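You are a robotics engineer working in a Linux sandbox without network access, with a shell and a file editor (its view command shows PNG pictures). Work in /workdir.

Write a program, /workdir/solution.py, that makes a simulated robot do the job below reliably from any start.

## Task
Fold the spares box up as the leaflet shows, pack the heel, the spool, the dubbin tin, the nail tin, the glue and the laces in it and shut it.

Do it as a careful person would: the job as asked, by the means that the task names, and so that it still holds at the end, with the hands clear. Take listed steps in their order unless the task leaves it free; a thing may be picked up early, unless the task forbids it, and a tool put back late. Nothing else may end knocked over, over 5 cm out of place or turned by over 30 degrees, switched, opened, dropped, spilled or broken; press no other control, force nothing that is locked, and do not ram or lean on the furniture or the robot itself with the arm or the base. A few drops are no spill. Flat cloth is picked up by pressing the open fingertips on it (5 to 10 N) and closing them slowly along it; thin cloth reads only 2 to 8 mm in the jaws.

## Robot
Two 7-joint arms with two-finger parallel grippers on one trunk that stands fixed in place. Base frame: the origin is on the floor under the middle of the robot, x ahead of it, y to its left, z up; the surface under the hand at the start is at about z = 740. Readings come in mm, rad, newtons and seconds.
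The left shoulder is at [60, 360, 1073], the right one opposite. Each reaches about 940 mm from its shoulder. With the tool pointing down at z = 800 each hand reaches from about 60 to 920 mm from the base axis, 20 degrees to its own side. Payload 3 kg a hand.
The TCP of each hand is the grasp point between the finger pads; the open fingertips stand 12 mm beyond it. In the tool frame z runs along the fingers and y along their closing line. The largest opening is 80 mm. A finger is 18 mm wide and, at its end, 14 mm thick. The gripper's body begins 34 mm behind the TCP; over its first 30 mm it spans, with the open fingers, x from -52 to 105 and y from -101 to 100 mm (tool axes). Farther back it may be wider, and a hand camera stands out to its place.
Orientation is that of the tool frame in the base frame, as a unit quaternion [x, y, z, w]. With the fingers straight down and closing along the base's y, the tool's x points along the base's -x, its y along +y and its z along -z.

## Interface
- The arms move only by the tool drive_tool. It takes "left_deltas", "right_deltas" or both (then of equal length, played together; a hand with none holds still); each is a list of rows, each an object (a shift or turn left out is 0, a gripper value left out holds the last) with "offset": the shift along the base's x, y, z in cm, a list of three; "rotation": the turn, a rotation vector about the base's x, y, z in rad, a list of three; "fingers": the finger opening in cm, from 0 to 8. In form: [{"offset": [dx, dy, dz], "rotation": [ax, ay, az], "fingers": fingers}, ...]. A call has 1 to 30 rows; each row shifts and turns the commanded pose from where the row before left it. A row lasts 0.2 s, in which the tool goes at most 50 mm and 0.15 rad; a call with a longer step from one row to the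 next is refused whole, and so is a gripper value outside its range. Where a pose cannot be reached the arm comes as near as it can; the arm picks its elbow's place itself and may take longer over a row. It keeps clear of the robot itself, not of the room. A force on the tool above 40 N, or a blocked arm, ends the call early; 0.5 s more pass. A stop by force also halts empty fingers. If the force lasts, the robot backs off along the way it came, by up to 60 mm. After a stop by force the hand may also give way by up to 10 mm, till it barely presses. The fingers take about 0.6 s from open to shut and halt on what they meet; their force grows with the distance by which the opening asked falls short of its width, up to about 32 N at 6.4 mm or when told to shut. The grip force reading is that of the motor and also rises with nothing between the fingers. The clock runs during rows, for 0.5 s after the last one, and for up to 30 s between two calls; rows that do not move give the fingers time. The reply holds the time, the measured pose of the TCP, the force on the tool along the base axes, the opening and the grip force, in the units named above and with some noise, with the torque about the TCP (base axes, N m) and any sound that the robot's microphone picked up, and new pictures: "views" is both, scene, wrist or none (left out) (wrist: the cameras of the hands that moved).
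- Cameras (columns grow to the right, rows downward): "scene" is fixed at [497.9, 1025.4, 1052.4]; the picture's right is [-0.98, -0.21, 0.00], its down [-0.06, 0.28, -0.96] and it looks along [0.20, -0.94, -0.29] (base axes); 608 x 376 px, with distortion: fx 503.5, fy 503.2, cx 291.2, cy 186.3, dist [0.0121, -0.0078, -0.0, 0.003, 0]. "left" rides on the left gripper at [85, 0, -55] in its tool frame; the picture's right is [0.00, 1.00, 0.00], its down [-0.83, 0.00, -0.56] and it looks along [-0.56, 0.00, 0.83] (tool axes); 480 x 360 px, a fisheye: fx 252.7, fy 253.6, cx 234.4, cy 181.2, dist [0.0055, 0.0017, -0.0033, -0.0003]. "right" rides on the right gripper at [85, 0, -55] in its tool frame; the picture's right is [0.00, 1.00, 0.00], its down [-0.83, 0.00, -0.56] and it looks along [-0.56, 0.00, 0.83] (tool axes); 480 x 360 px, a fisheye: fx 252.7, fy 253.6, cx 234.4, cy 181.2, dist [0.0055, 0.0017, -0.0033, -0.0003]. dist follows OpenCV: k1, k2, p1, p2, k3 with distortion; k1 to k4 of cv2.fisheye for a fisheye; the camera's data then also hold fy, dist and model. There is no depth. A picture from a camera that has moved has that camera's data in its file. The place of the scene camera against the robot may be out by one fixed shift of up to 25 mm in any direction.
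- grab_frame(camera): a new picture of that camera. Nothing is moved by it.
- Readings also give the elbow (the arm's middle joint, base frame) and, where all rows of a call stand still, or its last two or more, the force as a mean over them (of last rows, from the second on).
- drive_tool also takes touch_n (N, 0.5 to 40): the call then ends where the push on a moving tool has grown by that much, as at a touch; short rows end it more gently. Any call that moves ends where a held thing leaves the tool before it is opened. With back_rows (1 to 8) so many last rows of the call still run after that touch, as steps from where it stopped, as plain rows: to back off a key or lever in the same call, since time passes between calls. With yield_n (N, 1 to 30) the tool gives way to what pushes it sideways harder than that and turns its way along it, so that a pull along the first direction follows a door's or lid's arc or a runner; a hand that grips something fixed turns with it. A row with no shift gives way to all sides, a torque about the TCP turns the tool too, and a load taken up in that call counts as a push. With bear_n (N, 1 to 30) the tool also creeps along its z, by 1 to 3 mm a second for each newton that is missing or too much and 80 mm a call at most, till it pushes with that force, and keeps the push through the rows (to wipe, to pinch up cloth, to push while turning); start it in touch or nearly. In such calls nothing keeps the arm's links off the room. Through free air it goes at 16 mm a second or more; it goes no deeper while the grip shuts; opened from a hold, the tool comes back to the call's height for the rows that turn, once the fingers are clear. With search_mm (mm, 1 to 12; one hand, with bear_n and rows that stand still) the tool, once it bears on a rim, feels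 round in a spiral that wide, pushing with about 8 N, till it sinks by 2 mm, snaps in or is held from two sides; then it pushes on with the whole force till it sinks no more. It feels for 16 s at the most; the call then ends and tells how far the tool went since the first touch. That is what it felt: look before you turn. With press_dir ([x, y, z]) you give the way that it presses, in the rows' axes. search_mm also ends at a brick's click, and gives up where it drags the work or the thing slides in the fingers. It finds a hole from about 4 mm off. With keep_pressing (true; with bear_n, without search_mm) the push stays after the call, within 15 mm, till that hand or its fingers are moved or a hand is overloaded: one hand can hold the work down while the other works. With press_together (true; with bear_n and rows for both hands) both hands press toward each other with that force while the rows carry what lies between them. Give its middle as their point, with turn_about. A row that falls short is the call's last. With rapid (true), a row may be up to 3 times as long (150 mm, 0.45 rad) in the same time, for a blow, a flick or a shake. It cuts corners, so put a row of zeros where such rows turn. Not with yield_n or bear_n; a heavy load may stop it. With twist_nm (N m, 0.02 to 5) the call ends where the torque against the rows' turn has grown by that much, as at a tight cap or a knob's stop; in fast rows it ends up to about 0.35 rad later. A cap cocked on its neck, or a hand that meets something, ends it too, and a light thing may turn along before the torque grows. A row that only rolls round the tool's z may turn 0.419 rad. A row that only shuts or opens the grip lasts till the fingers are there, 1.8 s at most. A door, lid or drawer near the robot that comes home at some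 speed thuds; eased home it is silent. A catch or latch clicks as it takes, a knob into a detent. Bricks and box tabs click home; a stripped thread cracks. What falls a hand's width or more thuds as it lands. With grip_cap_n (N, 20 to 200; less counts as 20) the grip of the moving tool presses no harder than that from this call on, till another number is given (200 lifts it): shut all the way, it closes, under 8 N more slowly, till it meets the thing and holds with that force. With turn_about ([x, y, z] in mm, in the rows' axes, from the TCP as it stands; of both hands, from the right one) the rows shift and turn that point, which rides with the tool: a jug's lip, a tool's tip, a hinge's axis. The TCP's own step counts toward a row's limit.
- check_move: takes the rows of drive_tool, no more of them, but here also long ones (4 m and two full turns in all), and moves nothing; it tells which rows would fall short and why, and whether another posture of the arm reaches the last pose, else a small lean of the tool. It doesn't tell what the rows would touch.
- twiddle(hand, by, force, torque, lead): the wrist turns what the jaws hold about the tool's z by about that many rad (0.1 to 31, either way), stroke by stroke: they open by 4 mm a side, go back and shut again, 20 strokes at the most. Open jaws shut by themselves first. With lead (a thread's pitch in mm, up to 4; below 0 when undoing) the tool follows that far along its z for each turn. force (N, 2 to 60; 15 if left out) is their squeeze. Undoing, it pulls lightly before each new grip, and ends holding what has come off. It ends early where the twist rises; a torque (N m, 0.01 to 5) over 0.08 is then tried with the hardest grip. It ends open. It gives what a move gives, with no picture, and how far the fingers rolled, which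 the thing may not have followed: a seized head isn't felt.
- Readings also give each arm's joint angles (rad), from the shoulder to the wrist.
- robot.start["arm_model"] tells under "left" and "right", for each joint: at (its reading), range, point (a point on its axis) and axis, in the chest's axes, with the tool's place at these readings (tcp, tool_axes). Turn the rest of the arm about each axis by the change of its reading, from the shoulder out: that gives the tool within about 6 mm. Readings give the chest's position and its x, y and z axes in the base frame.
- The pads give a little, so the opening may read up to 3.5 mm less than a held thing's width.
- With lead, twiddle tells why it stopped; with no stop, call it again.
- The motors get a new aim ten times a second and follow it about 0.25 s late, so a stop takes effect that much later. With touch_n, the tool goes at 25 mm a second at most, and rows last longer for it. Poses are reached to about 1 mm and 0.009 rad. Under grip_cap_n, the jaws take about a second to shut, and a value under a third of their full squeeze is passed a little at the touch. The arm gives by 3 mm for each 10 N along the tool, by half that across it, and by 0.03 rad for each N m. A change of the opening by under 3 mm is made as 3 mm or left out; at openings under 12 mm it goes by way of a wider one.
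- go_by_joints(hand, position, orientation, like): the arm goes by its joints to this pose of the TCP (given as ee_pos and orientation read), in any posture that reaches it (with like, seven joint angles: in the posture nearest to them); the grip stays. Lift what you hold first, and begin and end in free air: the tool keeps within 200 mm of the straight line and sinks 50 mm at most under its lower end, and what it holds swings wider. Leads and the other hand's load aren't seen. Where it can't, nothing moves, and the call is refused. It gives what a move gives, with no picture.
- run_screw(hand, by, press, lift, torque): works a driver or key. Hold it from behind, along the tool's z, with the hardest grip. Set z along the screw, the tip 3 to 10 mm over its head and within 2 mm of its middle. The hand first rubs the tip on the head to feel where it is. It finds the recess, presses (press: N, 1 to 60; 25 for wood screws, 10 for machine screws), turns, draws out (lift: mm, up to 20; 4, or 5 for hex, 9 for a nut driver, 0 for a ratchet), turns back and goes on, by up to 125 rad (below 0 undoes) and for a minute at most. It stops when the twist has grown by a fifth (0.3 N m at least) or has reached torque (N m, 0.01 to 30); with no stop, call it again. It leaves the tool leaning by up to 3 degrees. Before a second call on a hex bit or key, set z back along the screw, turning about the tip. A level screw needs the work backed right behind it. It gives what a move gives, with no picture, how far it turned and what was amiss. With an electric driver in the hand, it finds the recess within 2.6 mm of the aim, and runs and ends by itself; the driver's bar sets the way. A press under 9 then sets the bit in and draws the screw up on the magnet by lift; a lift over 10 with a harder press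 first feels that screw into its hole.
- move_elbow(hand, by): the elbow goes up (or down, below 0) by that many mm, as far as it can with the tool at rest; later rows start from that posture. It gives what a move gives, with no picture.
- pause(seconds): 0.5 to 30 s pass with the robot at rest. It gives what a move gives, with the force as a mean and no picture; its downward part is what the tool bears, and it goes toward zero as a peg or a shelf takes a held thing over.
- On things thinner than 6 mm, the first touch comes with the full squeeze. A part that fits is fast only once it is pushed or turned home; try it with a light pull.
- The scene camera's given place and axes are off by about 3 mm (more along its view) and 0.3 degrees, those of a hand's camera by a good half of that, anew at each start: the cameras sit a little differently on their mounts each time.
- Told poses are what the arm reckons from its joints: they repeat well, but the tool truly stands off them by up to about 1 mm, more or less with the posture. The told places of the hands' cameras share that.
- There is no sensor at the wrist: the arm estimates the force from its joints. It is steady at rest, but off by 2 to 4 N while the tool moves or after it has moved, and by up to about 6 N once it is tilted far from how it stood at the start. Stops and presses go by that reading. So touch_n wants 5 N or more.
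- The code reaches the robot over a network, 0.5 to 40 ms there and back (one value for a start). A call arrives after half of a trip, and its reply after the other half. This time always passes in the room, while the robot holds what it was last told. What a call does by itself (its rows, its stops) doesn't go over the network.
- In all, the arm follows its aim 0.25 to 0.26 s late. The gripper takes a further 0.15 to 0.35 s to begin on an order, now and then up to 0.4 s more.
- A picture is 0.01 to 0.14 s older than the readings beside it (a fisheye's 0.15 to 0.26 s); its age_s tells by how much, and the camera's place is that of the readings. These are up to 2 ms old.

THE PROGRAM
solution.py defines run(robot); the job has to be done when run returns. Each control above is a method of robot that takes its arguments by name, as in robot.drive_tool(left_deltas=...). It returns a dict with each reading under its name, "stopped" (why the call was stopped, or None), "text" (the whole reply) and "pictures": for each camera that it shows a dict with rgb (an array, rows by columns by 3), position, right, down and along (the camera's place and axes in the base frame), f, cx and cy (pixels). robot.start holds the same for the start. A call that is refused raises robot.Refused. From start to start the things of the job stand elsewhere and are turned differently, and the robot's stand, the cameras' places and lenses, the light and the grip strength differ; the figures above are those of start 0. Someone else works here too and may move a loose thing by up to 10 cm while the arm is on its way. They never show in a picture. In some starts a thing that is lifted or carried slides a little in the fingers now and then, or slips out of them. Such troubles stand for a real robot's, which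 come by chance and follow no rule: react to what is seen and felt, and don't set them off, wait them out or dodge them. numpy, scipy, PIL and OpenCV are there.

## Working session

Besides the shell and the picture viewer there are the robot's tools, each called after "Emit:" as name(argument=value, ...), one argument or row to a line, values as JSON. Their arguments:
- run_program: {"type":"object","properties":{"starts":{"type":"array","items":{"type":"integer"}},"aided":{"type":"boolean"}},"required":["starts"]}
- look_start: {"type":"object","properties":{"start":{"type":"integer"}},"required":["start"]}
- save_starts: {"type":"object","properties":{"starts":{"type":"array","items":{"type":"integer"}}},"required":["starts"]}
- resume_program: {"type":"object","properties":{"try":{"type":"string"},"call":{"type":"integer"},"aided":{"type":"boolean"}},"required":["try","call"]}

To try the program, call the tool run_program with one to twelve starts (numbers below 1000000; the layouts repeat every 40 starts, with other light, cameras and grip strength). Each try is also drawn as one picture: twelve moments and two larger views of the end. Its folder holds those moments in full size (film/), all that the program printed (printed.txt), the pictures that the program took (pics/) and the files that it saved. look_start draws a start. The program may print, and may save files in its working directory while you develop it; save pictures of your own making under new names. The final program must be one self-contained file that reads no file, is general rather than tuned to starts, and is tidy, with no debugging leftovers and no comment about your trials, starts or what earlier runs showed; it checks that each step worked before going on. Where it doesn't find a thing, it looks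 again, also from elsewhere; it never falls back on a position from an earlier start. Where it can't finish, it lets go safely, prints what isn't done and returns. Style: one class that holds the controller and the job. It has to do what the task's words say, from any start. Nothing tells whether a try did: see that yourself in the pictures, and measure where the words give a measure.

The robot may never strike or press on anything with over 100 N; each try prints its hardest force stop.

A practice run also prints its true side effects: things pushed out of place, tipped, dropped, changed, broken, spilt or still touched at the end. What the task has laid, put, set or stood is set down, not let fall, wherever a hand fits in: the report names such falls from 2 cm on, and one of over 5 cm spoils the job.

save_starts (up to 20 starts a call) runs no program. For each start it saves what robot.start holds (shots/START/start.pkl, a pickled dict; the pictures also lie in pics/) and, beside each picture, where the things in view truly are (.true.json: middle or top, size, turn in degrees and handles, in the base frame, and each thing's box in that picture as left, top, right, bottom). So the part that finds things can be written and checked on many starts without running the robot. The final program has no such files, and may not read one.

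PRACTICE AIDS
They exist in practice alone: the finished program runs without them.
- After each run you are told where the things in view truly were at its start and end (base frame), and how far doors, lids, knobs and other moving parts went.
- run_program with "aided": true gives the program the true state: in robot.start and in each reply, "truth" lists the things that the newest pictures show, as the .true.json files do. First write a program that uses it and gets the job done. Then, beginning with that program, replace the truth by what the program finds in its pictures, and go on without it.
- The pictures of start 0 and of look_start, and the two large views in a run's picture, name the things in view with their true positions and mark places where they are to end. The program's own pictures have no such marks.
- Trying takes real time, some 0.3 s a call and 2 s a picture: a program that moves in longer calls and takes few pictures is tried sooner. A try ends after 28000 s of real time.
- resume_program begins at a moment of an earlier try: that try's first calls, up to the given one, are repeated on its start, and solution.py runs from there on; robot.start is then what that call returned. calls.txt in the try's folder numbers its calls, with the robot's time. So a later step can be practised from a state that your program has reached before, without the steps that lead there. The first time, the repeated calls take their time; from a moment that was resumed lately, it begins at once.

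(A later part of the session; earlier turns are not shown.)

```bash
cd /workdir && cat vision.py
```

```text
    # Seeing

    def develop(self, hand, reply):
        """A hand camera's picture with its colours taken against the table's grey and the hand itself masked out."""
        picture = dict(reply['pictures'][hand], hand=hand)
        rgb = cv2.GaussianBlur(picture['rgb'].astype(np.float32), (0, 0), 0.8) + 6
        red, green, blue = np.log(rgb).transpose(2, 0, 1)
        hue = np.dstack([red - blue, green - (red + blue) / 2])
        axes = np.array([picture['right'], picture['down'], picture['along']])
        rows, columns = np.indices(red.shape)
        clear = np.hypot((columns - picture['cx']) / picture['f'], (rows - picture['cy']) / picture['fy']) < 1.0
        half = self.reading[f'{hand}_width'] / 2
        fingers = [[(x, sign * (half + y), z) for x in (-13, 13) for y, z in ((-2, 14), (14, 14), (30, -22), (30, -36), (-2, -36))]
                   for sign in (1, -1)]
        body = [(22, y, -31) for y in range(-110, 111, 10)] + [(22, y, -80) for y in range(110, -111, -10)]
        view = np.array([[0, 1, 0], [-0.83, 0, -0.56], [-0.56, 0, 0.83]])
        parts = [project(picture, picture['position'] + (np.array(part) - (85, 0, -55)) @ view.T @ axes, np.zeros(6))
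                 for part in (*fingers, body)]
        clear &= ~fill(red.shape, [cv2.convexHull(part.astype(np.float32))[:, 0] for part in parts[:2]] + parts[2:])
        if hand not in self.grey:
            grey = vec(-0.1, 0.02)
            for reach in (0.2, 0.16, 0.12, 0.08, 0.08):
                grey = np.median(hue[clear & (np.linalg.norm(hue - grey, axis=2) < reach)], axis=0)
            self.grey[hand] = grey
        warm, tint = (hue - self.grey[hand]).transpose(2, 0, 1)
        picture.update(clear=clear, warm=warm, tint=tint, light=(red + green + blue) / 3,
                       brown=rgb[..., 0] - rgb[..., 2] * np.exp(self.grey[hand][0]),
                       card=(warm > 0.28) & (warm < 1.0) & (np.abs(tint - 0.08 * warm) < 0.1))
        return picture

    def pixels(self, picture, points):
        return project(picture, points, self.mount[picture['hand']])

    def mismatch(self, pictures, shape):
        """The share by which the folded blank's silhouette and the card in the pictures differ."""
        under, upper, _ = folded(shape)
        wrong = seen = 0
        for picture in pictures:
            card, clear = picture['card'][::2, ::2], picture['clear'][::2, ::2]
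            drawn = fill(card.shape, np.split(self.pixels(picture, (under + upper) / 2) / 2, RIM_ENDS))
            wrong += np.count_nonzero((drawn ^ card) & clear)
            seen += np.count_nonzero(card & clear)
        return wrong / max(seen, 1)

    def outline_matches(self, picture, shape, reach):
        """Pairs the silhouette's points with the card's edge nearby: point numbers, normals and pixels found."""
        under, upper, normals = folded(shape)
        low, high = self.pixels(picture, under), self.pixels(picture, upper)
        drawn = fill(picture['card'].shape, np.split(low, RIM_ENDS) + np.split(high, RIM_ENDS))
        along = np.vstack([np.roll(part, -1, axis=0) - part for part in np.split(high, RIM_ENDS)])
        across = along[:, ::-1] * (1, -1) / (np.linalg.norm(along, axis=1, keepdims=True) + 1e-9)
        across *= np.sign(np.sum(across * (self.pixels(picture, upper + normals) - high), axis=1, keepdims=True))
        on_top = np.sum((high - low) * across, axis=1) > 0
        steps = np.arange(-reach - 2, reach + 2.1, 0.5)
        lines = np.where(on_top[:, None], high, low)[:, None] + steps[:, None] * across[:, None]
        brown, card = sample(picture['brown'], lines), sample(picture['card'], lines)
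        drop = (brown[:, 2:-6] - brown[:, 6:-2]) * (card[:, :-8] > 0.5) * (card[:, 8:] < 0.5)
        weight = np.maximum(drop - 0.6 * drop.max(axis=1, keepdims=True), 0)
        offset = weight @ steps[4:-4] / (weight.sum(axis=1) + 1e-9)
        good = (normals.any(axis=1) & (drop.max(axis=1) > 6) & (sample(picture['clear'], lines).min(axis=1) > 0.9)
                & (sample(drawn, lines)[:, steps >= 2.5].max(axis=1) < 0.5))
        found = lines[:, len(steps) // 2] + offset[:, None] * across
        return np.flatnonzero(good) + len(under) * on_top[good], across[good], found[good]

    def refine(self, pictures, shape, creases, calibrate=False):
        """Least squares on the silhouette's edges for the box's place, the named creases and the cameras' mounts."""
        keys = ['x', 'y', 'yaw', *creases]
        first = np.concatenate([[shape[key] for key in keys], self.mount[LEFT], self.mount[RIGHT]])
        spread = np.concatenate([[20, 20, 5], [8] * len(creases), 2 * ([3, 3, 4, 0.4, 0.4, 0.4] if calibrate else [1e-3] * 6)])
        count = len(first) if calibrate else len(keys)

        def unpack(values):
            return {**shape, **dict(zip(keys, values))}, {LEFT: values[-12:-6], RIGHT: values[-6:]}

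        def misses(values, matches):
            trial, mount = unpack(values)
            points = np.vstack(folded(trial)[:2])
            return np.concatenate([np.sum((project(picture, points[index], mount[picture['hand']]) - found) * across, axis=1)
                                   for picture, (index, across, found) in zip(pictures, matches)])

        values = first.copy()
        for reach in (9, 9, 6, 4, 3, 3) if calibrate else (6, 4, 3, 3):
            matches = [self.outline_matches(picture, unpack(values)[0], reach) for picture in pictures]
            miss = misses(values, matches)
            slope = np.array([misses(values + 0.05 * step, matches) - miss for step in np.eye(len(values))[:count]]).T / 0.05
            weighted = slope.T / (1 + (4 * miss / reach) ** 2) / 4
            firmness = spread[:count] ** -2.0
            values[:count] -= np.linalg.solve(weighted @ slope + np.diag(firmness), weighted @ miss + firmness * (values - first)[:count])
            self.mount = unpack(values.copy())[1]
        return unpack(values)[0], misses(values, matches)

    def top_view(self, picture, image):
        """An image laid out on the table's map."""
        return sample(image, self.pixels(picture, MAP))

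    def first_guess(self, pictures):
        """The flat blank's rough place, from the largest patch of card on the table."""
        card = sum(self.top_view(picture, picture['card'] & picture['clear']) for picture in pictures) > 0.5
        count, labels, stats, _ = cv2.connectedComponentsWithStats(card.astype(np.uint8))
        if count < 2:
            return None
        middle = MAP[labels == 1 + np.argmax(stats[1:, cv2.CC_STAT_AREA])].mean(axis=0)
        guesses = [dict(dict.fromkeys(CREASES, 0.0), x=middle[0] + 55 * sin(yaw), y=middle[1] - 55 * cos(yaw), yaw=yaw)
                   for yaw in range(-160, 181, 20)]
        guesses.sort(key=lambda guess: self.mismatch(pictures, guess))
        fits = [descend(lambda shape: self.mismatch(pictures, shape), guess, {'x': 16, 'y': 16, 'yaw': 6}, 3) for guess in guesses[:3]]
        return min(fits, key=lambda fit: fit[0])[1]

    def photograph(self, views, jaws=0):
        """Takes the hands to their views, each a base-frame place and a yaw, and a picture from each."""
        goals = {hand: self.to_box((vec(x, y, TABLE + z), posture(yaw))) for hand, (x, y, z, yaw) in views.items()}
        self.travel(goals, jaws=jaws, rest=2)
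        for hand in views:
            self.untwist(hand)
        return [self.develop(hand, self.robot.grab_frame(camera=hand)) for hand in views]

    def photograph_box(self, shape, aside=0):
        x = np.clip(shape['x'], 480, 600) + aside
        behind, height = (300, 270) if shape['inner wall'] > 70 else (240, 230)
        return self.photograph({LEFT: (x, shape['y'] + behind, height, -90), RIGHT: (x, shape['y'] - 200, 230, 90)})

    def adopt(self, shape, misses):
        """Takes a fitted shape as the box's, if enough of its outline was found where it should be."""
        if len(misses) < 90 or np.median(np.abs(misses)) > 0.8:
            return False
        self.shape, self.origin, self.axes = shape, vec(shape['x'], shape['y'], TABLE), turn(Z, shape['yaw'])
        return True

    def locate(self, expected, *others):
        """Finds the box's place and its creases' angles. The last step should have made expected, or else one of others."""
        hoped = {**self.shape, **expected}
        creases = [name for name in CREASES if name in expected or abs(self.shape[name]) > 4 and name not in self.settled]
        steps = {'x': 4, 'y': 4, 'yaw': 2, **dict.fromkeys(creases, 8)}
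        for aside in (0, -60, 60):
            pictures = self.photograph_box(hoped, aside)
            fits = []
            for guess in (hoped, self.shape, *({**self.shape, **other} for other in others)):
                def cost(shape):
                    return self.mismatch(pictures, shape) + 1e-4 * sum(abs(shape[name] - guess[name]) for name in creases)
                fits.append(descend(cost, descend(cost, guess, {'x': 16, 'y': 16, 'yaw': 6}, 1)[1], steps, 2))
            shape, misses = self.refine(pictures, min(fits, key=lambda fit: fit[0])[1], creases)
            if self.adopt(shape, misses):
                return pictures
            hoped = {**hoped, 'x': shape['x'], 'y': shape['y'], 'yaw': shape['yaw']}
        raise RuntimeError("the box can't be made out")

    def survey(self):
        """Finds the blank, the table's edge, the leaflet and the spares, and calibrates both cameras on the blank."""
        first = [self.develop(hand, self.robot.start) for hand in SIDE]
        pictures = first
        for aside in (0, -60, 60):
            guess = self.first_guess(pictures)
            x, y = (min(guess['x'], 600), guess['y']) if guess else (550, 200)
            wide = self.photograph({LEFT: (x - 40 + aside, y + 60, 260, 0), RIGHT: (560 + aside, -300, 300, 90)}, jaws=80)
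            pictures = wide
            guess = self.first_guess(wide)
            if guess:
                pictures = wide + self.photograph_box(guess, aside)
                if self.adopt(*self.refine(pictures, guess, [], calibrate=True)):
                    break
        else:
            raise RuntimeError("the blank can't be found")
        self.map_table(*wide)
        for name in SPARES:
            self.spot(name, [wide[1], pictures[3], first[1], wide[0]])
        self.map_clutter(wide[1])

    def level_view(self, picture):
        """A picture's channels laid out on the table's map, with the local medians of light and warmth."""
        if 'level' not in picture:
            view = {key: self.top_view(picture, picture[key]) for key in ('light', 'warm', 'tint')}
            seen = view['seen'] = self.top_view(picture, picture['clear']) > 0.9
            for key in ('light', 'warm'):
                middle = np.median(view[key][seen])
                coarse = np.clip(np.where(seen, view[key] - middle, 0) * 80 + 128, 0, 255).astype(np.uint8)
                view[f'usual {key}'] = (cv2.medianBlur(coarse, 61) - 128.0) / 80 + middle
            picture['level'] = view
        return picture['level']

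    def map_table(self, left, right):
        """The table's front edge and the ground that the leaflet stands on."""
        view = self.level_view(right)
        strip = (MAP[0, :, 1] > -420) & (MAP[0, :, 1] < -120)
        step = sum(np.median(np.abs(view[key][4:, strip] - view[key][:-4, strip]), axis=1) for key in ('light', 'warm'))
        step *= (MAP[2:-2, 0, 0] < self.shape['x'] - 100) & (view['seen'][2:-2, strip].mean(axis=1) > 0.6)
        self.table_edge = MAP[np.flatnonzero(step > np.clip(0.5 * step.max(), 0.06, 0.12)).max(initial=0), 0, 0]

        evidence = []
        for view in map(self.level_view, (left, right)):
            rise = cv2.filter2D(view['light'], -1, np.sign(np.arange(-6.0, 7))[:, None] / 6)
            plain = cv2.erode((view['seen'] & (view['warm'] < 0.28)).astype(np.uint8), np.ones((9, 1)))
            evidence.append(np.where(plain, np.clip(rise, 0, 0.4) - 0.06, np.nan))
        evidence = np.nan_to_num(np.fmax(*evidence))
        behind = (MAP[..., 0] > self.shape['x'] + 150) & (np.abs(MAP[..., 1] - self.shape['y']) < 150)
        fits = []
        for yaw in range(-20, 21, 2):
            end = 105 * vec(cos(yaw), -sin(yaw))
            line = cv2.line(np.zeros((211, 211)), *(tuple(int(round(105 + sign * part)) for part in end) for sign in (1, -1)), 1)
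            score = np.where(behind, cv2.filter2D(evidence, -1, line), 0)
            fits.append((score.max(), yaw, MAP.reshape(-1, 3)[score.argmax()]))
        _, yaw, middle = max(fits, key=lambda fit: fit[0])
        self.leaflet = (middle[:2] + np.array([(0, 215), (0, -215), (300, -215), (300, 215)]) @ turn(Z, yaw)[:2, :2].T).astype(np.float32)

    def map_clutter(self, picture):
        """Marks what isn't free table, the spares apart: other things, the next table and what can't be seen."""
        view = self.level_view(picture)
        odd = (np.abs(view['light'] - view['usual light']) > 0.2) | (np.abs(view['warm'] - view['usual warm']) > 0.12)
        for place, _ in self.places.values():
            odd &= np.linalg.norm(MAP - place, axis=2) > 55
        off_table = (view['usual warm'] < -0.17) | (MAP[..., 0] < self.table_edge)
        self.clutter = odd | ~view['seen'] | (distance_from(off_table) < 12)

    def likeness(self, name, view):
        """How strongly each cell of a level view shows a spare's colour; about 1 at the spare's rim."""
        warm, tint, contrast = view['warm'], view['tint'], view['light'] - view['usual light']
        return view['seen'] * {
            'heel': -contrast / 0.45 * (np.abs(warm - 0.1) < 0.28) * (np.abs(tint + 0.04) < 0.11),
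            'glue': np.minimum(warm / 0.7, tint / 0.2),
            'laces': -warm / 0.3,
            'dubbin tin': tint / 0.13 * (warm < 0.35),
            'nail tin': -tint / 0.12 * (warm > 0.3),
            'spool': contrast / 0.2 * (np.abs(warm - 0.1) < 0.2) * (np.abs(tint) < 0.08),
        }[name]

    def fit_spare(self, name, picture, cells):
        """Fits a spare's silhouette to a patch of the map: the share that differs, its place and its yaw."""
        outline, heights = np.array(SPARES[name][0], float), SPARES[name][1]
        camera = picture['position'] + self.mount[picture['hand']][:3] @ [picture['right'], picture['down'], picture['along']]
        above, corner = camera[2] - TABLE, cells.mean(axis=0) - 60
        patch = fill((120, 120), [cv2.convexHull((cells - corner).astype(np.float32))[:, 0]])
        valid = sample(self.level_view(picture)['seen'], (np.dstack(np.indices((120, 120))) + corner[::-1] - MAP[0, 0, 1::-1]) / CELL) > 0.5

        def differ(fit):
            points = outline @ turn(Z, fit['yaw'])[:2, :2].T + (fit['x'], fit['y']) - camera[:2]
            points = np.vstack([points * above / (above - z) for z in heights]) + camera[:2] - corner
            drawn = fill(patch.shape, [cv2.convexHull(points.astype(np.float32))[:, 0]])
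            return (np.count_nonzero((drawn ^ patch) & valid) + 0.2 * np.count_nonzero(drawn & ~valid)) / np.count_nonzero(drawn | patch)

        x, y = camera[:2] + (corner + 60 - camera[:2]) * (1 - np.mean(heights) / above)
        guesses = sorted(({'x': x, 'y': y, 'yaw': yaw} for yaw in range(0, 360, 15)), key=differ)
        share, fit = min((descend(differ, guess, {'x': 2, 'y': 2, 'yaw': 8}, 2) for guess in guesses[:4 if name == 'heel' else 1]),
                         key=lambda fit: fit[0])
        return share, vec(fit['x'], fit['y'], TABLE), fit['yaw']

    def find(self, name, picture):
        """The patch of a spare's colour on the work table that has its shape best, as fit_spare gives it."""
        view = self.level_view(picture)
        likeness = self.likeness(name, view)
        area = cv2.contourArea(np.array(SPARES[name][0], np.float32)) / CELL ** 2
        fits = [(1.0, None, 0.0)]
        for level in (0.7, 1.0, 1.3):
            mask = cv2.morphologyEx((likeness > level).astype(np.uint8), cv2.MORPH_CLOSE, np.ones((5, 5)))
            _, labels, stats, _ = cv2.connectedComponentsWithStats(mask)
            for label in np.flatnonzero((stats[:, cv2.CC_STAT_AREA] > 0.4 * area) & (stats[:, cv2.CC_STAT_AREA] < 2.5 * area)):
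                patch = labels == label
                middle = MAP[patch].mean(axis=0)
                on_table = middle[0] > self.table_edge and np.median(view['usual warm'][patch]) > -0.17
                if on_table and cv2.pointPolygonTest(self.leaflet, tuple(middle[:2]), False) < 0:
                    fits.append(self.fit_spare(name, picture, MAP[patch][:, :2]))
        return min(fits, key=lambda fit: fit[0])

    def spot(self, name, pictures):
        """Notes where the pictures show a spare, and tells whether they do."""
        share, place, yaw = min((self.find(name, picture) for picture in pictures), key=lambda fit: fit[0])
        if share < 0.2:
            self.places[name] = place, yaw
        return share < 0.2

    def view_of(self, place, height):
        """The right hand's view of a place, drawn in to where the arm reaches."""
        offset = place - UNDER_SHOULDER
        x, y, _ = UNDER_SHOULDER + offset * min(1, (REACH - 30) / np.linalg.norm(offset))
        return {RIGHT: (min(x, self.leaflet[:, 0].min() - 70), y, height, 90)}

    def sight(self, name):
        """Finds a spare from close above. Where it isn't any more, the right hand searches the table."""
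        lookouts = [vec(x, y, TABLE) for y in (-250, -50, -400) for x in (self.table_edge + 100, self.table_edge + 320)]
        for _ in range(len(lookouts) + 3):
            if name in self.places:
                before = self.places.pop(name)[0]
                if self.spot(name, self.photograph(self.view_of(before, 130), jaws=80)):
                    if np.linalg.norm(self.places[name][0] - before) < 30:
                        return
            elif lookouts:
                self.spot(name, self.photograph(self.view_of(lookouts.pop(0), 280), jaws=80))
        raise RuntimeError(f"the {name} can't be found")
```

```bash
cd /workdir && cat job.py
```

```text
    # Handling the spares

    def best_grasp(self, name):
        """The roomiest grasp of a spare that the arm reaches: its heading, its lean, its base-frame pose and its width."""
        place, yaw = self.places[name]
        outline = np.array(SPARES[name][0], float)
        others = [footprint(other, *where) for other, where in self.places.items() if other != name]
        if self.shape['inner wall'] > 70:
            others.append(self.origin + rim(both_halves([(110, 84), (110, -84)]))[0] @ self.axes.T)
        others = np.vstack(others + [UNDER_SHOULDER])
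        inward = (UNDER_SHOULDER - place) / np.linalg.norm(UNDER_SHOULDER - place)
        beyond = max(np.linalg.norm(UNDER_SHOULDER - place) - REACH, 0)
        options = []
        for twist in range(0, 360, 15 if len(outline) > len(HEEL) else 90):
            heading = (yaw + twist + 60) % 360 - 60
            width = np.ptp(outline @ vec(-sin(twist), cos(twist)))
            along = turn(Z, heading)[:, 0]
            lean = np.degrees(np.arcsin(min(beyond / (WRIST * abs(along @ inward) + 1e-6), 1)))
            if heading > 200 or lean > 28:
                continue
            grip = place + Z * (SPARES[name][1][1] / 2 + 11.5)
            axes = posture(heading, lean, along * np.sign(along @ inward))
            room = np.linalg.norm(others[:, None] - np.vstack(finger_prints(place, heading, width)), axis=2).min() - 4
            hull = grip + HAND_HULL @ axes.T
            room = min(room, *(-cv2.pointPolygonTest(self.leaflet, (x - 0.5 * (z - TABLE), y), True) - 8 for x, y, z in hull))
            merit = min(room, 8) + 3 * (lean < 1 and width < 52) - 0.1 * lean - 0.01 * abs(heading - 90)
            options.append((merit, heading, lean, (grip, axes), width))
        if not options:
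            raise RuntimeError(f'the {name} is out of reach')
        return max(options, key=lambda option: option[0])[1:]

    def pick(self, name):
        """Grasps a spare and lifts it just clear of the others. Gives the grasp's heading and whether it suits the box."""
        self.sight(name)
        heading, lean, pose, width = self.best_grasp(name)
        pose = self.to_box(pose)
        self.travel({RIGHT: shifted(pose, 26 * Z)}, height=110, jaws=min(width + 16, 80))
        if self.move(RIGHT, pose, pace=5, touch_n=8):
            raise RuntimeError(f'a finger landed on something beside the {name}')
        self.stay(RIGHT, 4, jaws=0, grip_cap_n=22)
        if self.opening(RIGHT) < 12:
            raise RuntimeError(f'the {name} was not between the fingers')
        self.holding = name
        self.shift(RIGHT, 30 * Z, pace=15)
        return heading, lean < 1 and width < 52

    def carry(self, *poses):
        self.move(RIGHT, *poses, pace=30)
        if self.opening(RIGHT) < 12:
            raise RuntimeError(f'the {self.holding} slipped out')

    def set_down(self, pose, yaw):
        """Lowers the held spare till it stands, lets go and lifts the hand."""
        self.carry(shifted(pose, 13 * Z))
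        self.shift(RIGHT, -15 * Z, pace=3, touch_n=6)
        self.places[self.holding] = self.to_base(pose)[0] * (1, 1, 0) + TABLE * Z, yaw
        self.holding = None
        self.stay(RIGHT, 2, jaws=min(self.opening(RIGHT) + 9, 80))
        self.shift(RIGHT, 100 * Z)

    def work_area(self, *goals):
        """The distance of each cell of the map from where the blank and the fingers pass on the way to goals and at the last."""
        swept = both_halves([(168, 350), (168, -175), (115, -175), (115, -203)])
        worked = both_halves([(220, 350), (220, -110), (170, -185), (115, -185), (115, -210), (35, -210), (35, -297)])
        stops = [(self.shape['x'], self.shape['y'], self.shape['yaw'])] + [(*goal, 0) for goal in goals]
        stations = [(swept, station) for leg in zip(stops, stops[1:]) for station in np.linspace(*leg, 17)] + [(worked, stops[-1])]
        return distance_from(fill(MAP.shape[:2], [cell_of(np.array(outline) @ turn(Z, yaw)[:2, :2].T + (x, y)) for outline, (x, y, yaw) in stations]))

    def parking_place(self, name, yaw, width, keep_off):
        """A free patch for a spare, toward the table's end, that leaves finger room for it and for its neighbours."""
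        others = [other for other in self.places if other != name]
        taken = [footprint(other, *self.places[other]) for other in others]
        reserved = []
        for other in others:
            with suppress(RuntimeError):
                heading, _, (place, _), other_width = self.best_grasp(other)
                reserved += finger_prints(place, heading, other_width)
        taken, reserved = (fill(MAP.shape[:2], map(cell_of, outlines)) for outlines in (taken, reserved))
        distance = np.linalg.norm(MAP - UNDER_SHOULDER, axis=2)
        spots = MAP[(keep_off > 45) & (distance > 330) & (distance < REACH - 30) & (MAP[..., 1] > -420) & (MAP[..., 1] < -130)][::3]
        room = np.min([sample(distance_from(mask), cell_of(spots[:, None] + points)).min(axis=1) for mask, points in
                       ((taken | reserved | self.clutter, footprint(name, 0, yaw)), (taken, np.vstack(finger_prints(0, 90, width))))], axis=0)
        if room.max() < 3:
            raise RuntimeError(f'there is no room to put the {name} aside')
        cost = 0.5 * spots[:, 1] + 0.2 * np.linalg.norm(spots - self.places[name][0], axis=1) + 3 * np.maximum(14 - room, 0) + 100 * np.maximum(6 - room, 0)
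        return spots[np.argmin(cost)]

    def park(self, name, heading, keep_off):
        """Sets the held spare down out of the way, turned as it will lie in the box."""
        yaw = self.places[name][1] + 90 - heading
        spot = self.parking_place(name, yaw, self.opening(RIGHT), keep_off)
        here, axes = self.pose(RIGHT)
        there = self.to_box((spot, axes))[0] + here[2] * Z, turn(Z, 90 - heading) @ axes
        self.carry(there)
        self.set_down(shifted(there, -30 * Z), yaw)

    def persist(self, action, tries=4):
        """Runs an action again, after drawing the hands back, as long as it is cut short."""
        for remaining in reversed(range(tries)):
            try:
                return action()
            except RuntimeError:
                if not remaining:
                    raise
                if self.opening(RIGHT) < 12:
                    self.holding = None
                self.withdraw()

    def clear_work_area(self, goals):
        """Moves the spares that lie on the blank or in its way aside."""
        keep_off = self.work_area(*goals)

        def in_the_way(name):
            return sample(keep_off, cell_of(footprint(name, *self.places[name]))[None]).min() < 7

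        def move_aside(name):
            self.park(name, self.pick(name)[0], keep_off)
            self.sight(name)
            if in_the_way(name):
                raise RuntimeError(f'the {name} is still in the way')

        for name in SPARES:
            if name not in self.places:
                self.sight(name)
        for name in sorted(filter(in_the_way, SPARES), key=lambda each: self.places[each][0][1]):
            self.persist(lambda: move_aside(name))

    def pack(self, name):
        """Carries a spare low over the table, over the wall and down to its place in the box."""
        _, (_, height), slot, yaw = SPARES[name]
        heading, suits = self.pick(name)
        if not suits:
            self.park(name, heading, self.work_area(self.origin[:2] + (0, 90)))
            heading, _ = self.pick(name)
        start, axes = self.pose(RIGHT)
        goal = vec(*slot, height / 2 + 11.5 + CARD), posture(yaw)
        outside = [point for point in np.linspace(start, vec(*slot, start[2]), 30) if abs(point[0]) > 175 or point[1] < -150]
        gate = outside[-1] if outside else start
        self.carry((gate, goal[1] if outside else axes), (gate + 36 * Z, goal[1] if outside else axes), (vec(*slot, start[2] + 36), goal[1]))
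        self.set_down(goal, self.places[name][1] + yaw - heading)
        self.sight(name)
        place = self.to_box((self.places[name][0], np.eye(3)))[0]
        if np.linalg.norm(place[:2] - slot) > 12:
            raise RuntimeError(f'the {name} is not in its place')

    # Folding

    def step(self, what, action, done, *outcomes):
        """Does a step and looks at the box, again and again, till done says that the step has worked."""
        for _ in range(5):
            try:
                action()
            except RuntimeError as trouble:
                print(f'While trying to {what}: {trouble}')
                self.withdraw()
            self.locate(*outcomes)
            if done(self.shape):
                return
        raise RuntimeError(f"couldn't {what}")

    def hold_down(self, hand, spot):
        """Pins the bottom to the table with shut fingertips, the hand leaning to its own side."""
        self.travel({hand: at(vec(*spot, 12), posture(-90 * SIDE[hand], 20, V * SIDE[hand]))}, jaws=0)
        self.shift(hand, -25 * Z, pace=2, touch_n=5)
        self.press(hand, 18)

    def slide(self, grips, goal):
        """Takes the box to goal and squares it up, the hands holding it in the poses given."""
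        if np.linalg.norm(self.origin[:2] - goal) > 5 or abs(self.shape['yaw']) > 2:
            stations = [(self.origin + (vec(*goal, TABLE) - self.origin) * share, turn(Z, self.shape['yaw'] * (1 - share)))
                        for share in np.linspace(0, 1, 9)[1:]]
            self.drive({hand: [self.to_box((origin + axes @ place, axes @ tool)) for origin, axes in stations]
                        for hand, (place, tool) in grips.items()}, pace=8, swing=0.03, rest=1)
            self.origin, self.axes = stations[-1]
            self.shape.update(x=goal[0], y=goal[1], yaw=0.0)

    def clamp_ears(self, on_ear):
        """Sets a pad on the end face of each ear and squeezes. Gives each hand's height error and the squeeze in mm."""
        self.travel({hand: shifted(on_ear(hand, 0, -4.5), 6 * Z) for hand in SIDE}, jaws=50)
        lift = {}
        for hand in SIDE:
            beside = on_ear(hand, 0, -4.5)
            on_table = self.move(hand, shifted(beside, -4 * Z), pace=2, touch_n=5)
            lift[hand] = Z * (max((self.pose(hand)[0] - beside[0])[2], -0.6) + 0.1 if on_table else -2.0)
        self.drive({hand: [shifted(on_ear(hand, 0, -4.5), lift[hand])] for hand in SIDE}, pace=8, rest=2)
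        idle, squeeze = self.force(LEFT) - self.force(RIGHT), 3.0
        while squeeze < 14:
            self.drive({hand: [shifted(on_ear(hand, 0, squeeze), lift[hand])] for hand in SIDE}, pace=2.5, rest=2)
            missing = 18 - (self.force(LEFT) - self.force(RIGHT) - idle) @ V / 2
            if missing < 1.5:
                return lift, squeeze
            squeeze += min(missing / 2.5, 3)
        raise RuntimeError('the pads found no edge to bite on')

    def peel_ears(self, su, goal):
        """Clamps one side's ears between both hands, takes the blank to goal and lifts the ears' ends by friction."""
        names = {hand: f"{'near' if su < 0 else 'far'} {'back' if side > 0 else 'front'} ear" for hand, side in SIDE.items()}
        begin = {hand: self.shape[name] * (self.shape[name] > 5) for hand, name in names.items()}

        def on_ear(hand, angle, squeeze):
            out = V * SIDE[hand]
            return pad(arc(vec(su * 144, 0, 1.5) + out * 83.3, out, max(angle, begin[hand]), EAR - squeeze), out, 50)

        lift, squeeze = self.clamp_ears(on_ear)

        def ways(angles):
            return {hand: [shifted(on_ear(hand, angle, squeeze), lift[hand]) for angle in angles] for hand in SIDE}

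        self.drive(ways([4]), pace=2.5)
        self.slide({hand: way[0] for hand, way in ways([4]).items()}, goal)
        self.drive(ways(np.linspace(5, 38, 26)), rest=3)
        self.drive({hand: [shifted(self.pose(hand), V * side * 28)] for hand, side in SIDE.items()}, pace=8)

    def fold_ears(self, hand):
        """Wedges the fingers under the ears on the hand's side and folds them far over, so that they spring back upright."""
        sv, holder = SIDE[hand], LEFT if hand == RIGHT else RIGHT
        out = V * sv
        self.hold_down(holder, (0, -42 * sv))
        for su, name in ((-1, 'near'), (1, 'far')):
            if self.shape[f"{name} {'back' if sv > 0 else 'front'} ear"] > 75:
                continue

            def ways(angles):
                return [wedge(vec(su * 133, 83.3 * sv, 1.5), out, EAR - np.interp(angle, (14, 45), (1, 0)), -90 * sv, angle, 12,
                              np.interp(angle, (12, 30, 70), (4, 9, 18))) for angle in angles]

            self.travel({hand: shifted(ways([12])[0], out * 8)}, height=110, jaws=0)
            self.move(hand, *ways((12, 20, 30, 40, 50, 60, 70, 78)), pace=6)
            self.move(hand, *ways(np.linspace(89, 165, 8)), pace=10, rest=20 if sv > 0 else 2)
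            self.move(hand, *ways(np.linspace(148, 80, 5)), pace=14)
            self.shift(hand, out * 20 + 60 * Z)
        self.travel({hand: at(vec(0, 240 * sv, 150), posture(-45 * sv))})

    def raise_side(self, su):
        """Starts a side by pushing on its ear's edge, then wedges it upright."""
        hand, out = LEFT if su > 0 else RIGHT, U * su
        self.hold_down(*((RIGHT, (-20, 0)) if su > 0 else (LEFT, (25, 35))))

        def on_ear(angle, gap=0):
            edge = arc(vec(su * 111.5, su * 81, 1.5), out, angle, 50.5 + gap, -np.interp(angle, (0, 60), (25, 35)))
            return at(edge + out * FINGER, posture(0, 12, V * su))

        def under(angle):
            return wedge(vec(su * 111.5, su * 45, 1.5), out, 52.7, 0, angle, np.interp(angle, (40, 90), (18, 10)), np.interp(angle, (18, 60), (8, 12)))

        self.travel({hand: on_ear(0, 10)}, height=120, jaws=0)
        self.move(hand, *map(on_ear, np.linspace(0, 60, 11)), pace=6, rest=2)
        self.move(hand, on_ear(40, 10), on_ear(20, 25), pace=12)
        self.move(hand, shifted(under(18), out * 12 + 25 * Z), shifted(under(18), out * 8))
        self.move(hand, *map(under, (18, 25, 30, 40, 50, 60, 70, 78, 85, 92, 96)), pace=6, rest=10)
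        self.shift(hand, out * 50, pace=12)
        self.travel({hand: at(vec(su * 100, su * 240, 150), posture(-45 * su))})

    def raise_front(self):
        """Tilts the blank by an ear to get the fingers under the front's end, and pushes the front wall upright."""
        crease, grip = vec(0, -86.5, 1.5), arc(vec(111.5, 81, 1.5), U, self.shape['far side'], 32, -38)

        def tilted(angle):
            corner, axes = vec(-108, -197, 0), turn(vec(-0.1, 1, 0), -angle)
            return corner + axes @ (grip - corner), axes @ posture(0)

        self.pinch(LEFT, tilted(0))
        self.slide(self.pinches, self.work_place())
        self.move(LEFT, *map(tilted, (7, 14, 21)), pace=8)
        self.travel({RIGHT: flank(vec(0, -208, 34), -V, -90, 50)}, jaws=0)
        self.shift(RIGHT, -14 * Z, pace=4, touch_n=6)
        self.shift(RIGHT, 26 * V, pace=8)
        self.move(LEFT, *map(tilted, (14, 7, 2)), pace=6)
        self.let_go(LEFT)
        self.hold_down(LEFT, (25, 35))
        self.move(RIGHT, *(wedge(crease, -V, 109, -90, *point) for point in ((16, 50, 14), (22, 45, 17), (30, 38, 22))), pace=5)
        self.move(RIGHT, *(flank(arc(crease, -V, angle, radius), -V, -90, lean) for angle, radius, lean in
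                           ((35, 80, 35), (50, 75, 35), (70, 73, 28), (85, 73, 20), (96, 73, 15))), pace=8, rest=16)
        self.shift(RIGHT, -75 * V + 10 * Z, pace=12)
        self.shift(RIGHT, -30 * V + 60 * Z)

    def close_sides(self):
        """Drags both sides upright by an ear each, and leaves the left hand's body bearing on the back ears."""
        def on_back_ear(angle, up):
            return at(arc(vec(110.5, 86, 1.5), U, angle, 50.5, -38.5) + up * Z, turn(U, -8) @ posture(-90, np.clip(92 - angle, 0, 22), U), vec(-3, 72, -34))

        def on_front_ear(angle, up):
            return at(arc(vec(-110.5, -84, 1.5), -U, angle, 50.5, -38.5) + up * Z, posture(90, 20, -U), vec(0, 3, 12))

        self.travel({LEFT: on_back_ear(45, 5)}, height=120, jaws=0)
        self.travel({RIGHT: on_front_ear(45, 5)}, height=120, jaws=0)
        for angles in ((45, 50, 55, 60), (65, 70, 75), (80, 86, 92)):
            self.drive({LEFT: [on_back_ear(angle, np.interp(angle, (45, 50, 80, 92), (2, -2, -3.5, -2.5))) for angle in angles],
                        RIGHT: [on_front_ear(angle, np.interp(angle, (45, 50, 70, 92), (2, -1.5, -2, 1))) for angle in angles]},
                       pace=4, swing=0.04, rest=2)
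        self.press(LEFT, 20)
        self.shift(RIGHT, -10 * U + 25 * Z, pace=10)
        self.move(RIGHT, (vec(-83, -120, 105), self.pose(RIGHT)[1]), (vec(-60, -205, 125), posture(60)))

    def roll_front(self):
        """Rolls the inner wall over the front ears, with one finger on it and the other behind the front wall."""
        def inner_finger(v, z, opening, lean):
            return *at(vec(0, v, z), posture(0, lean, -V), TIP + V * opening / 2), opening

        if self.shape['inner wall'] < 25:
            way = [(-190, 66, 50, 12), (-135, 72, 50, 12), (-105, 84, 50, 12), (-80, 88, 52, 12), (-54, 80, 56, 12), (-37, 62, 56, 10)]
        else:
            way = [(-80, 84, 80, 35), (-24, 84, 80, 35), (-30, 74, 68, 31), (-37, 62, 57, 25)]
        self.travel({RIGHT: inner_finger(*way[0])[:2]}, height=125, jaws=way[0][2], grip_cap_n=200)
        self.move(RIGHT, *(inner_finger(*point) for point in way[1:] + [(-36, 47, 54, 5)]), pace=6)
        self.move(RIGHT, *(inner_finger(*point) for point in ((-44, 34, 45, 0), (-53, 29, 36, -2), (-59, 27, 28.5, -3))), pace=3, rest=2)

    def squeeze_front(self):
        """Squeezes the inner wall to the front wall, rocking the jaws till its tabs are over their slots."""
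        def outer_finger(opening, lean):
            return *at(vec(0, -88.5, 22), posture(0, lean, -V), TIP - V * opening / 2), opening

        for opening, lean in ((22, -2), (17, 1), (12, 4)):
            self.move(RIGHT, outer_finger(opening, lean), pace=1.5, swing=0.02, rest=1)
        self.stay(RIGHT, 2, jaws=0)
        for lean in (8, -6, 0) * 4:
            self.move(RIGHT, outer_finger(self.opening(RIGHT) - 1, lean)[:2], pace=1.5, swing=0.03, rest=2)
            if self.opening(RIGHT) < 10:
                break
        self.move(RIGHT, outer_finger(9, 0)[:2], swing=0.03, rest=2)
        self.shift(RIGHT, -10 * Z, pace=1.5, touch_n=20)

    def lock_front(self):
        """Closes the sides, rolls the front over their ears and presses its tabs home with the palm till they click."""
        self.close_sides()
        self.roll_front()
        self.clicked = False
        for push in (26, 30, 33):
            self.squeeze_front()
            self.stay(RIGHT, 3, jaws=22)
            self.move(RIGHT, (vec(0, -83, 28), posture(0)), pace=3)
            self.shift(RIGHT, -20 * Z, pace=1.5, touch_n=push)
            if self.clicked:
                break
        self.stay(RIGHT, 2, jaws=40)
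        self.move(RIGHT, at(vec(0, -85, 75), posture(0)), at(vec(0, -200, 150), posture(0)))

    def drag_tray(self, yaw, goal):
        """Takes the tray by its front wall and slides it to goal."""
        self.pinch(RIGHT, (vec(0, -83, 40), posture(yaw)))
        self.slide(self.pinches, goal)

    def loosen_lid(self, x):
        """Draws the tray to the middle, tips it to get under the lid, and creases the back wall so that the lid floats."""
        def tipped(angle):
            edge, axes = vec(0, -88, 0), turn(U, angle)
            return edge + axes @ (vec(0, -83, 40) - edge), axes @ posture(0)

        def under(share):
            return wedge(arc(arc(BACK_CREASE, V, 37 * share, WALL), V, 64 * share, LID), V, TUCK, -90, 70 * share, 35, 22)

        self.drag_tray(0, (x, 0))
        self.move(RIGHT, tipped(7), tipped(14), swing=0.03, rest=2)
        self.travel({LEFT: shifted(under(0.15), 35 * V)}, height=120, jaws=0)
        self.move(LEFT, under(0.15), pace=10)
        self.move(RIGHT, tipped(7), tipped(0), swing=0.03, rest=2)
        self.move(LEFT, *map(under, np.linspace(0.23, 1, 10)), pace=10, rest=17)
        self.move(LEFT, *map(under, np.linspace(0.88, 0.3, 6)), pace=15)
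        self.shift(LEFT, 70 * V - 10 * Z, pace=15)
        self.let_go(RIGHT)

    def fold_tuck(self, x, hand, crease, out, yaw, most, spot, holder_axes):
        """Puts the fingers under a wing or the flap of the floating lid, pins the lid and folds that tuck over to most."""
        holder = LEFT if hand == RIGHT else RIGHT

        def ways(angles):
            return [wedge(crease, out, TUCK, yaw, angle, np.interp(angle, (40, 100), (25, 15)), np.interp(angle, (25, 70), (12, 14))) for angle in angles]

        if np.linalg.norm(self.origin[:2] - (x, 0)) > 18:
            self.drag_tray(0, (x, 0))
            self.let_go(RIGHT)
        under = flank(crease + out * (TUCK - 7) + 17 * sin(25) * Z, out, yaw, 25)
        self.travel({hand: shifted(under, out * 22 + 3 * Z)}, height=120, jaws=0)
        self.move(hand, under, pace=8)
        self.travel({holder: at(vec(*spot, 45), holder_axes)}, height=110, jaws=0)
        self.move(holder, at(vec(*spot, 6), holder_axes), pace=5)
        self.press(holder, 18)
        self.move(hand, *ways((30, 35, 40, 50, 60, 70, 78)), pace=5)
        self.move(hand, *ways(np.linspace(78, most, 8)[1:]), pace=9, rest=22)
        self.move(hand, *ways(np.linspace(most, 70, 6)[1:]), pace=14)
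        self.shift(hand, out * 15 + 70 * Z)
        self.release(holder)
        self.shift(holder, 70 * Z)

    def raise_back(self):
        """Slides the tray well onto the table and stands the back wall up, the right hand holding the tray."""
        self.drag_tray(180, (max(self.origin[0], self.table_edge + 135), 0))
        self.travel({LEFT: shifted(under_lid(11, 0, 35, 20), 45 * V)}, height=230, jaws=0)
        self.move(LEFT, *(under_lid(*point) for point in
                          ((11, 0, 35, 20), (20, 5, 35, 20), (30, 10, 35, 20), (40, 13, 35, 20), (50, 15, 35, 22), (60, 17, 32, 22),
                           (70, 18, 28, 22), (80, 19, 25, 22), (90, 20, 22, 22))), pace=10, rest=15)
        self.move(LEFT, under_lid(70, 12, 28, 22), under_lid(50, 5, 35, 22), pace=15)
        self.shift(LEFT, 50 * V, pace=15)
        self.let_go(RIGHT)

    def shut(self):
        """The left hand brings the lid down while the right holds the box, then tucks the springy flap in, which keeps it shut."""
        self.travel({RIGHT: at(vec(0, -78, 76), posture(90, 53, -V))}, jaws=60)
        self.shift(RIGHT, -20 * Z, pace=3, touch_n=5)
        self.press(RIGHT, 18)
        now = self.shape['back wall'] + self.shape['lid']
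        way = [(11, 0, 40, 12), (30, 2, 40, 12), (45, 5, 40, 14), (60, 8, 35, 20), (75, 10, 30, 24), (90, 18, 30, 24)]
        way = way[max(sum(point[0] + point[1] < now for point in way) - 1, 0):] + [(90, 30, 30, 24), (90, 42, 30, 24)]
        self.travel({LEFT: shifted(under_lid(*way[0]), 45 * V)}, height=270, jaws=0)
        self.move(LEFT, *(under_lid(*point) for point in way), pace=12)
        self.move(LEFT, *(on_lid(46, 137, yaw, 30) for yaw in (-90, -60, -30, 0)), on_lid(40, 120, 0, 33, 40), on_lid(38, 110, 0, 33, 80),
                  on_lid(35, 60, 0, 33, 80), astride(32, 8), astride(28, 6), astride(28), pace=8, rest=2)
        self.shift(RIGHT, 9 * Z, rest=1)
        self.release(RIGHT, -45 * V)
        start = on_flap(28, 40)
        self.move(RIGHT, (vec(0, -135, start[0][2]), start[1]), start)
        way = ((28, 55), (28, 70), (28, 85), (27, 106), (22, 106), (17, 106), (15, 107, 25), (13, 107, 20), (11, 107, 16))
        self.drive({LEFT: [astride(point[0]) for point in way], RIGHT: [on_flap(*point) for point in way]}, pace=3, rest=2)
        self.shift(RIGHT, -40 * V + 10 * Z, pace=10)
        self.move(LEFT, *map(astride, (7, 3, -1, -4)), pace=3, rest=10)
        self.shift(LEFT, 8 * V + 5 * Z, pace=3)
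        self.shift(LEFT, 10 * V + 20 * Z, pace=4)
        self.shift(LEFT, 100 * V + 140 * Z)

    # The job

    def work_place(self):
        """Where the box is folded: both arms reach all its panels there, clear of the leaflet."""
        return min(np.clip(self.table_edge + 160, 526, 560), self.leaflet[:, 0].min() - 240), 110.0

    def fold_box(self):
        x, y = self.work_place()
        backed = max(x, self.table_edge + 152)
        goals = (backed, y - 1.5 * max(backed - 606, 0)), (x, y)
        self.clear_work_area(goals)
        self.locate({})
        for su, name, goal in zip((-1, 1), ('near', 'far'), goals):
            ears = [f'{name} front ear', f'{name} back ear']
            self.step(f'lift the {name} ears', lambda: self.peel_ears(su, goal),
                      lambda shape: min(shape[ear] for ear in ears) > 9, dict.fromkeys(ears, 14))
        for hand, end in ((RIGHT, 'front'), (LEFT, 'back')):
            ears = [f'near {end} ear', f'far {end} ear']
            self.step(f'fold the {end} ears', lambda: self.fold_ears(hand),
                      lambda shape: min(shape[ear] for ear in ears) > 75, dict.fromkeys(ears, 90), {ears[0]: 90})
        for su, name in ((1, 'far side'), (-1, 'near side')):
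            self.step(f'raise the {name}', lambda: self.raise_side(su), lambda shape: shape[name] > 44, {name: 53})
        self.step('raise the front wall', self.raise_front, lambda shape: shape['front wall'] > 35, {'front wall': 48, 'wall top': 2})
        self.step('lock the front wall', self.lock_front,
                  lambda shape: min(shape[name] for name in ('front wall', 'near side', 'far side')) > 80, TRAY, SPRUNG)
        self.shape.update(TRAY)
        self.settled.update(TRAY)
        far = min(x, self.leaflet[:, 0].min() - 265)
        near = min(max(far, 505), self.leaflet[:, 0].min() - 195)
        self.step('loosen the lid', lambda: self.loosen_lid(near), lambda shape: shape['back wall'] + shape['lid'] > 8, {'back wall': 15, 'lid': 0})
        for name, rests, tuck in (('near wing', 95, (near, RIGHT, vec(-107, 250, 1.5), -U, 0, 172, (58, 215), posture(0, 20, U))),
                                  ('far wing', 95, (far, LEFT, vec(107, 245, 1.5), U, 0, 172, (-58, 190), posture(-90, 25, -V))),
                                  ('flap', 60, (far, LEFT, vec(0, 303, 1.5), V, -90, 105, (0, 200), posture(90, 25, -V)))):
            self.step(f'fold the {name}', lambda: self.fold_tuck(*tuck), lambda shape: shape[name] > rests - 10, {name: rests, 'lid': 0})
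            self.settled.add(name)
        self.step('raise the back wall', self.raise_back, lambda shape: shape['back wall'] > 28, {'back wall': 43, 'lid': 6})

    def run(self):
        stages = [('find the things', self.survey), ('fold the box', self.fold_box)]
        stages += [(f'pack the {name}', lambda name=name: self.persist(lambda: self.pack(name))) for name in SPARES]
        stages += [('look at the box', lambda: self.locate({})),
                   ('shut the box', lambda: self.step('shut the lid', self.shut, lambda shape: shape['back wall'] > 80 and shape['back wall'] + shape['lid'] > 172,
                                                      {'back wall': 88, 'lid': 93, 'flap': 86}))]
        for index, (_, stage) in enumerate(stages):
            try:
                stage()
            except (RuntimeError, self.robot.Refused) as trouble:
                print(f"Stopped: {trouble}. Not done: {', '.join(what for what, _ in stages[index:])}.")
                self.withdraw()
                return
        print('The box is folded, packed and shut.')


def run(robot):
    BoxPacker(robot).run()
```

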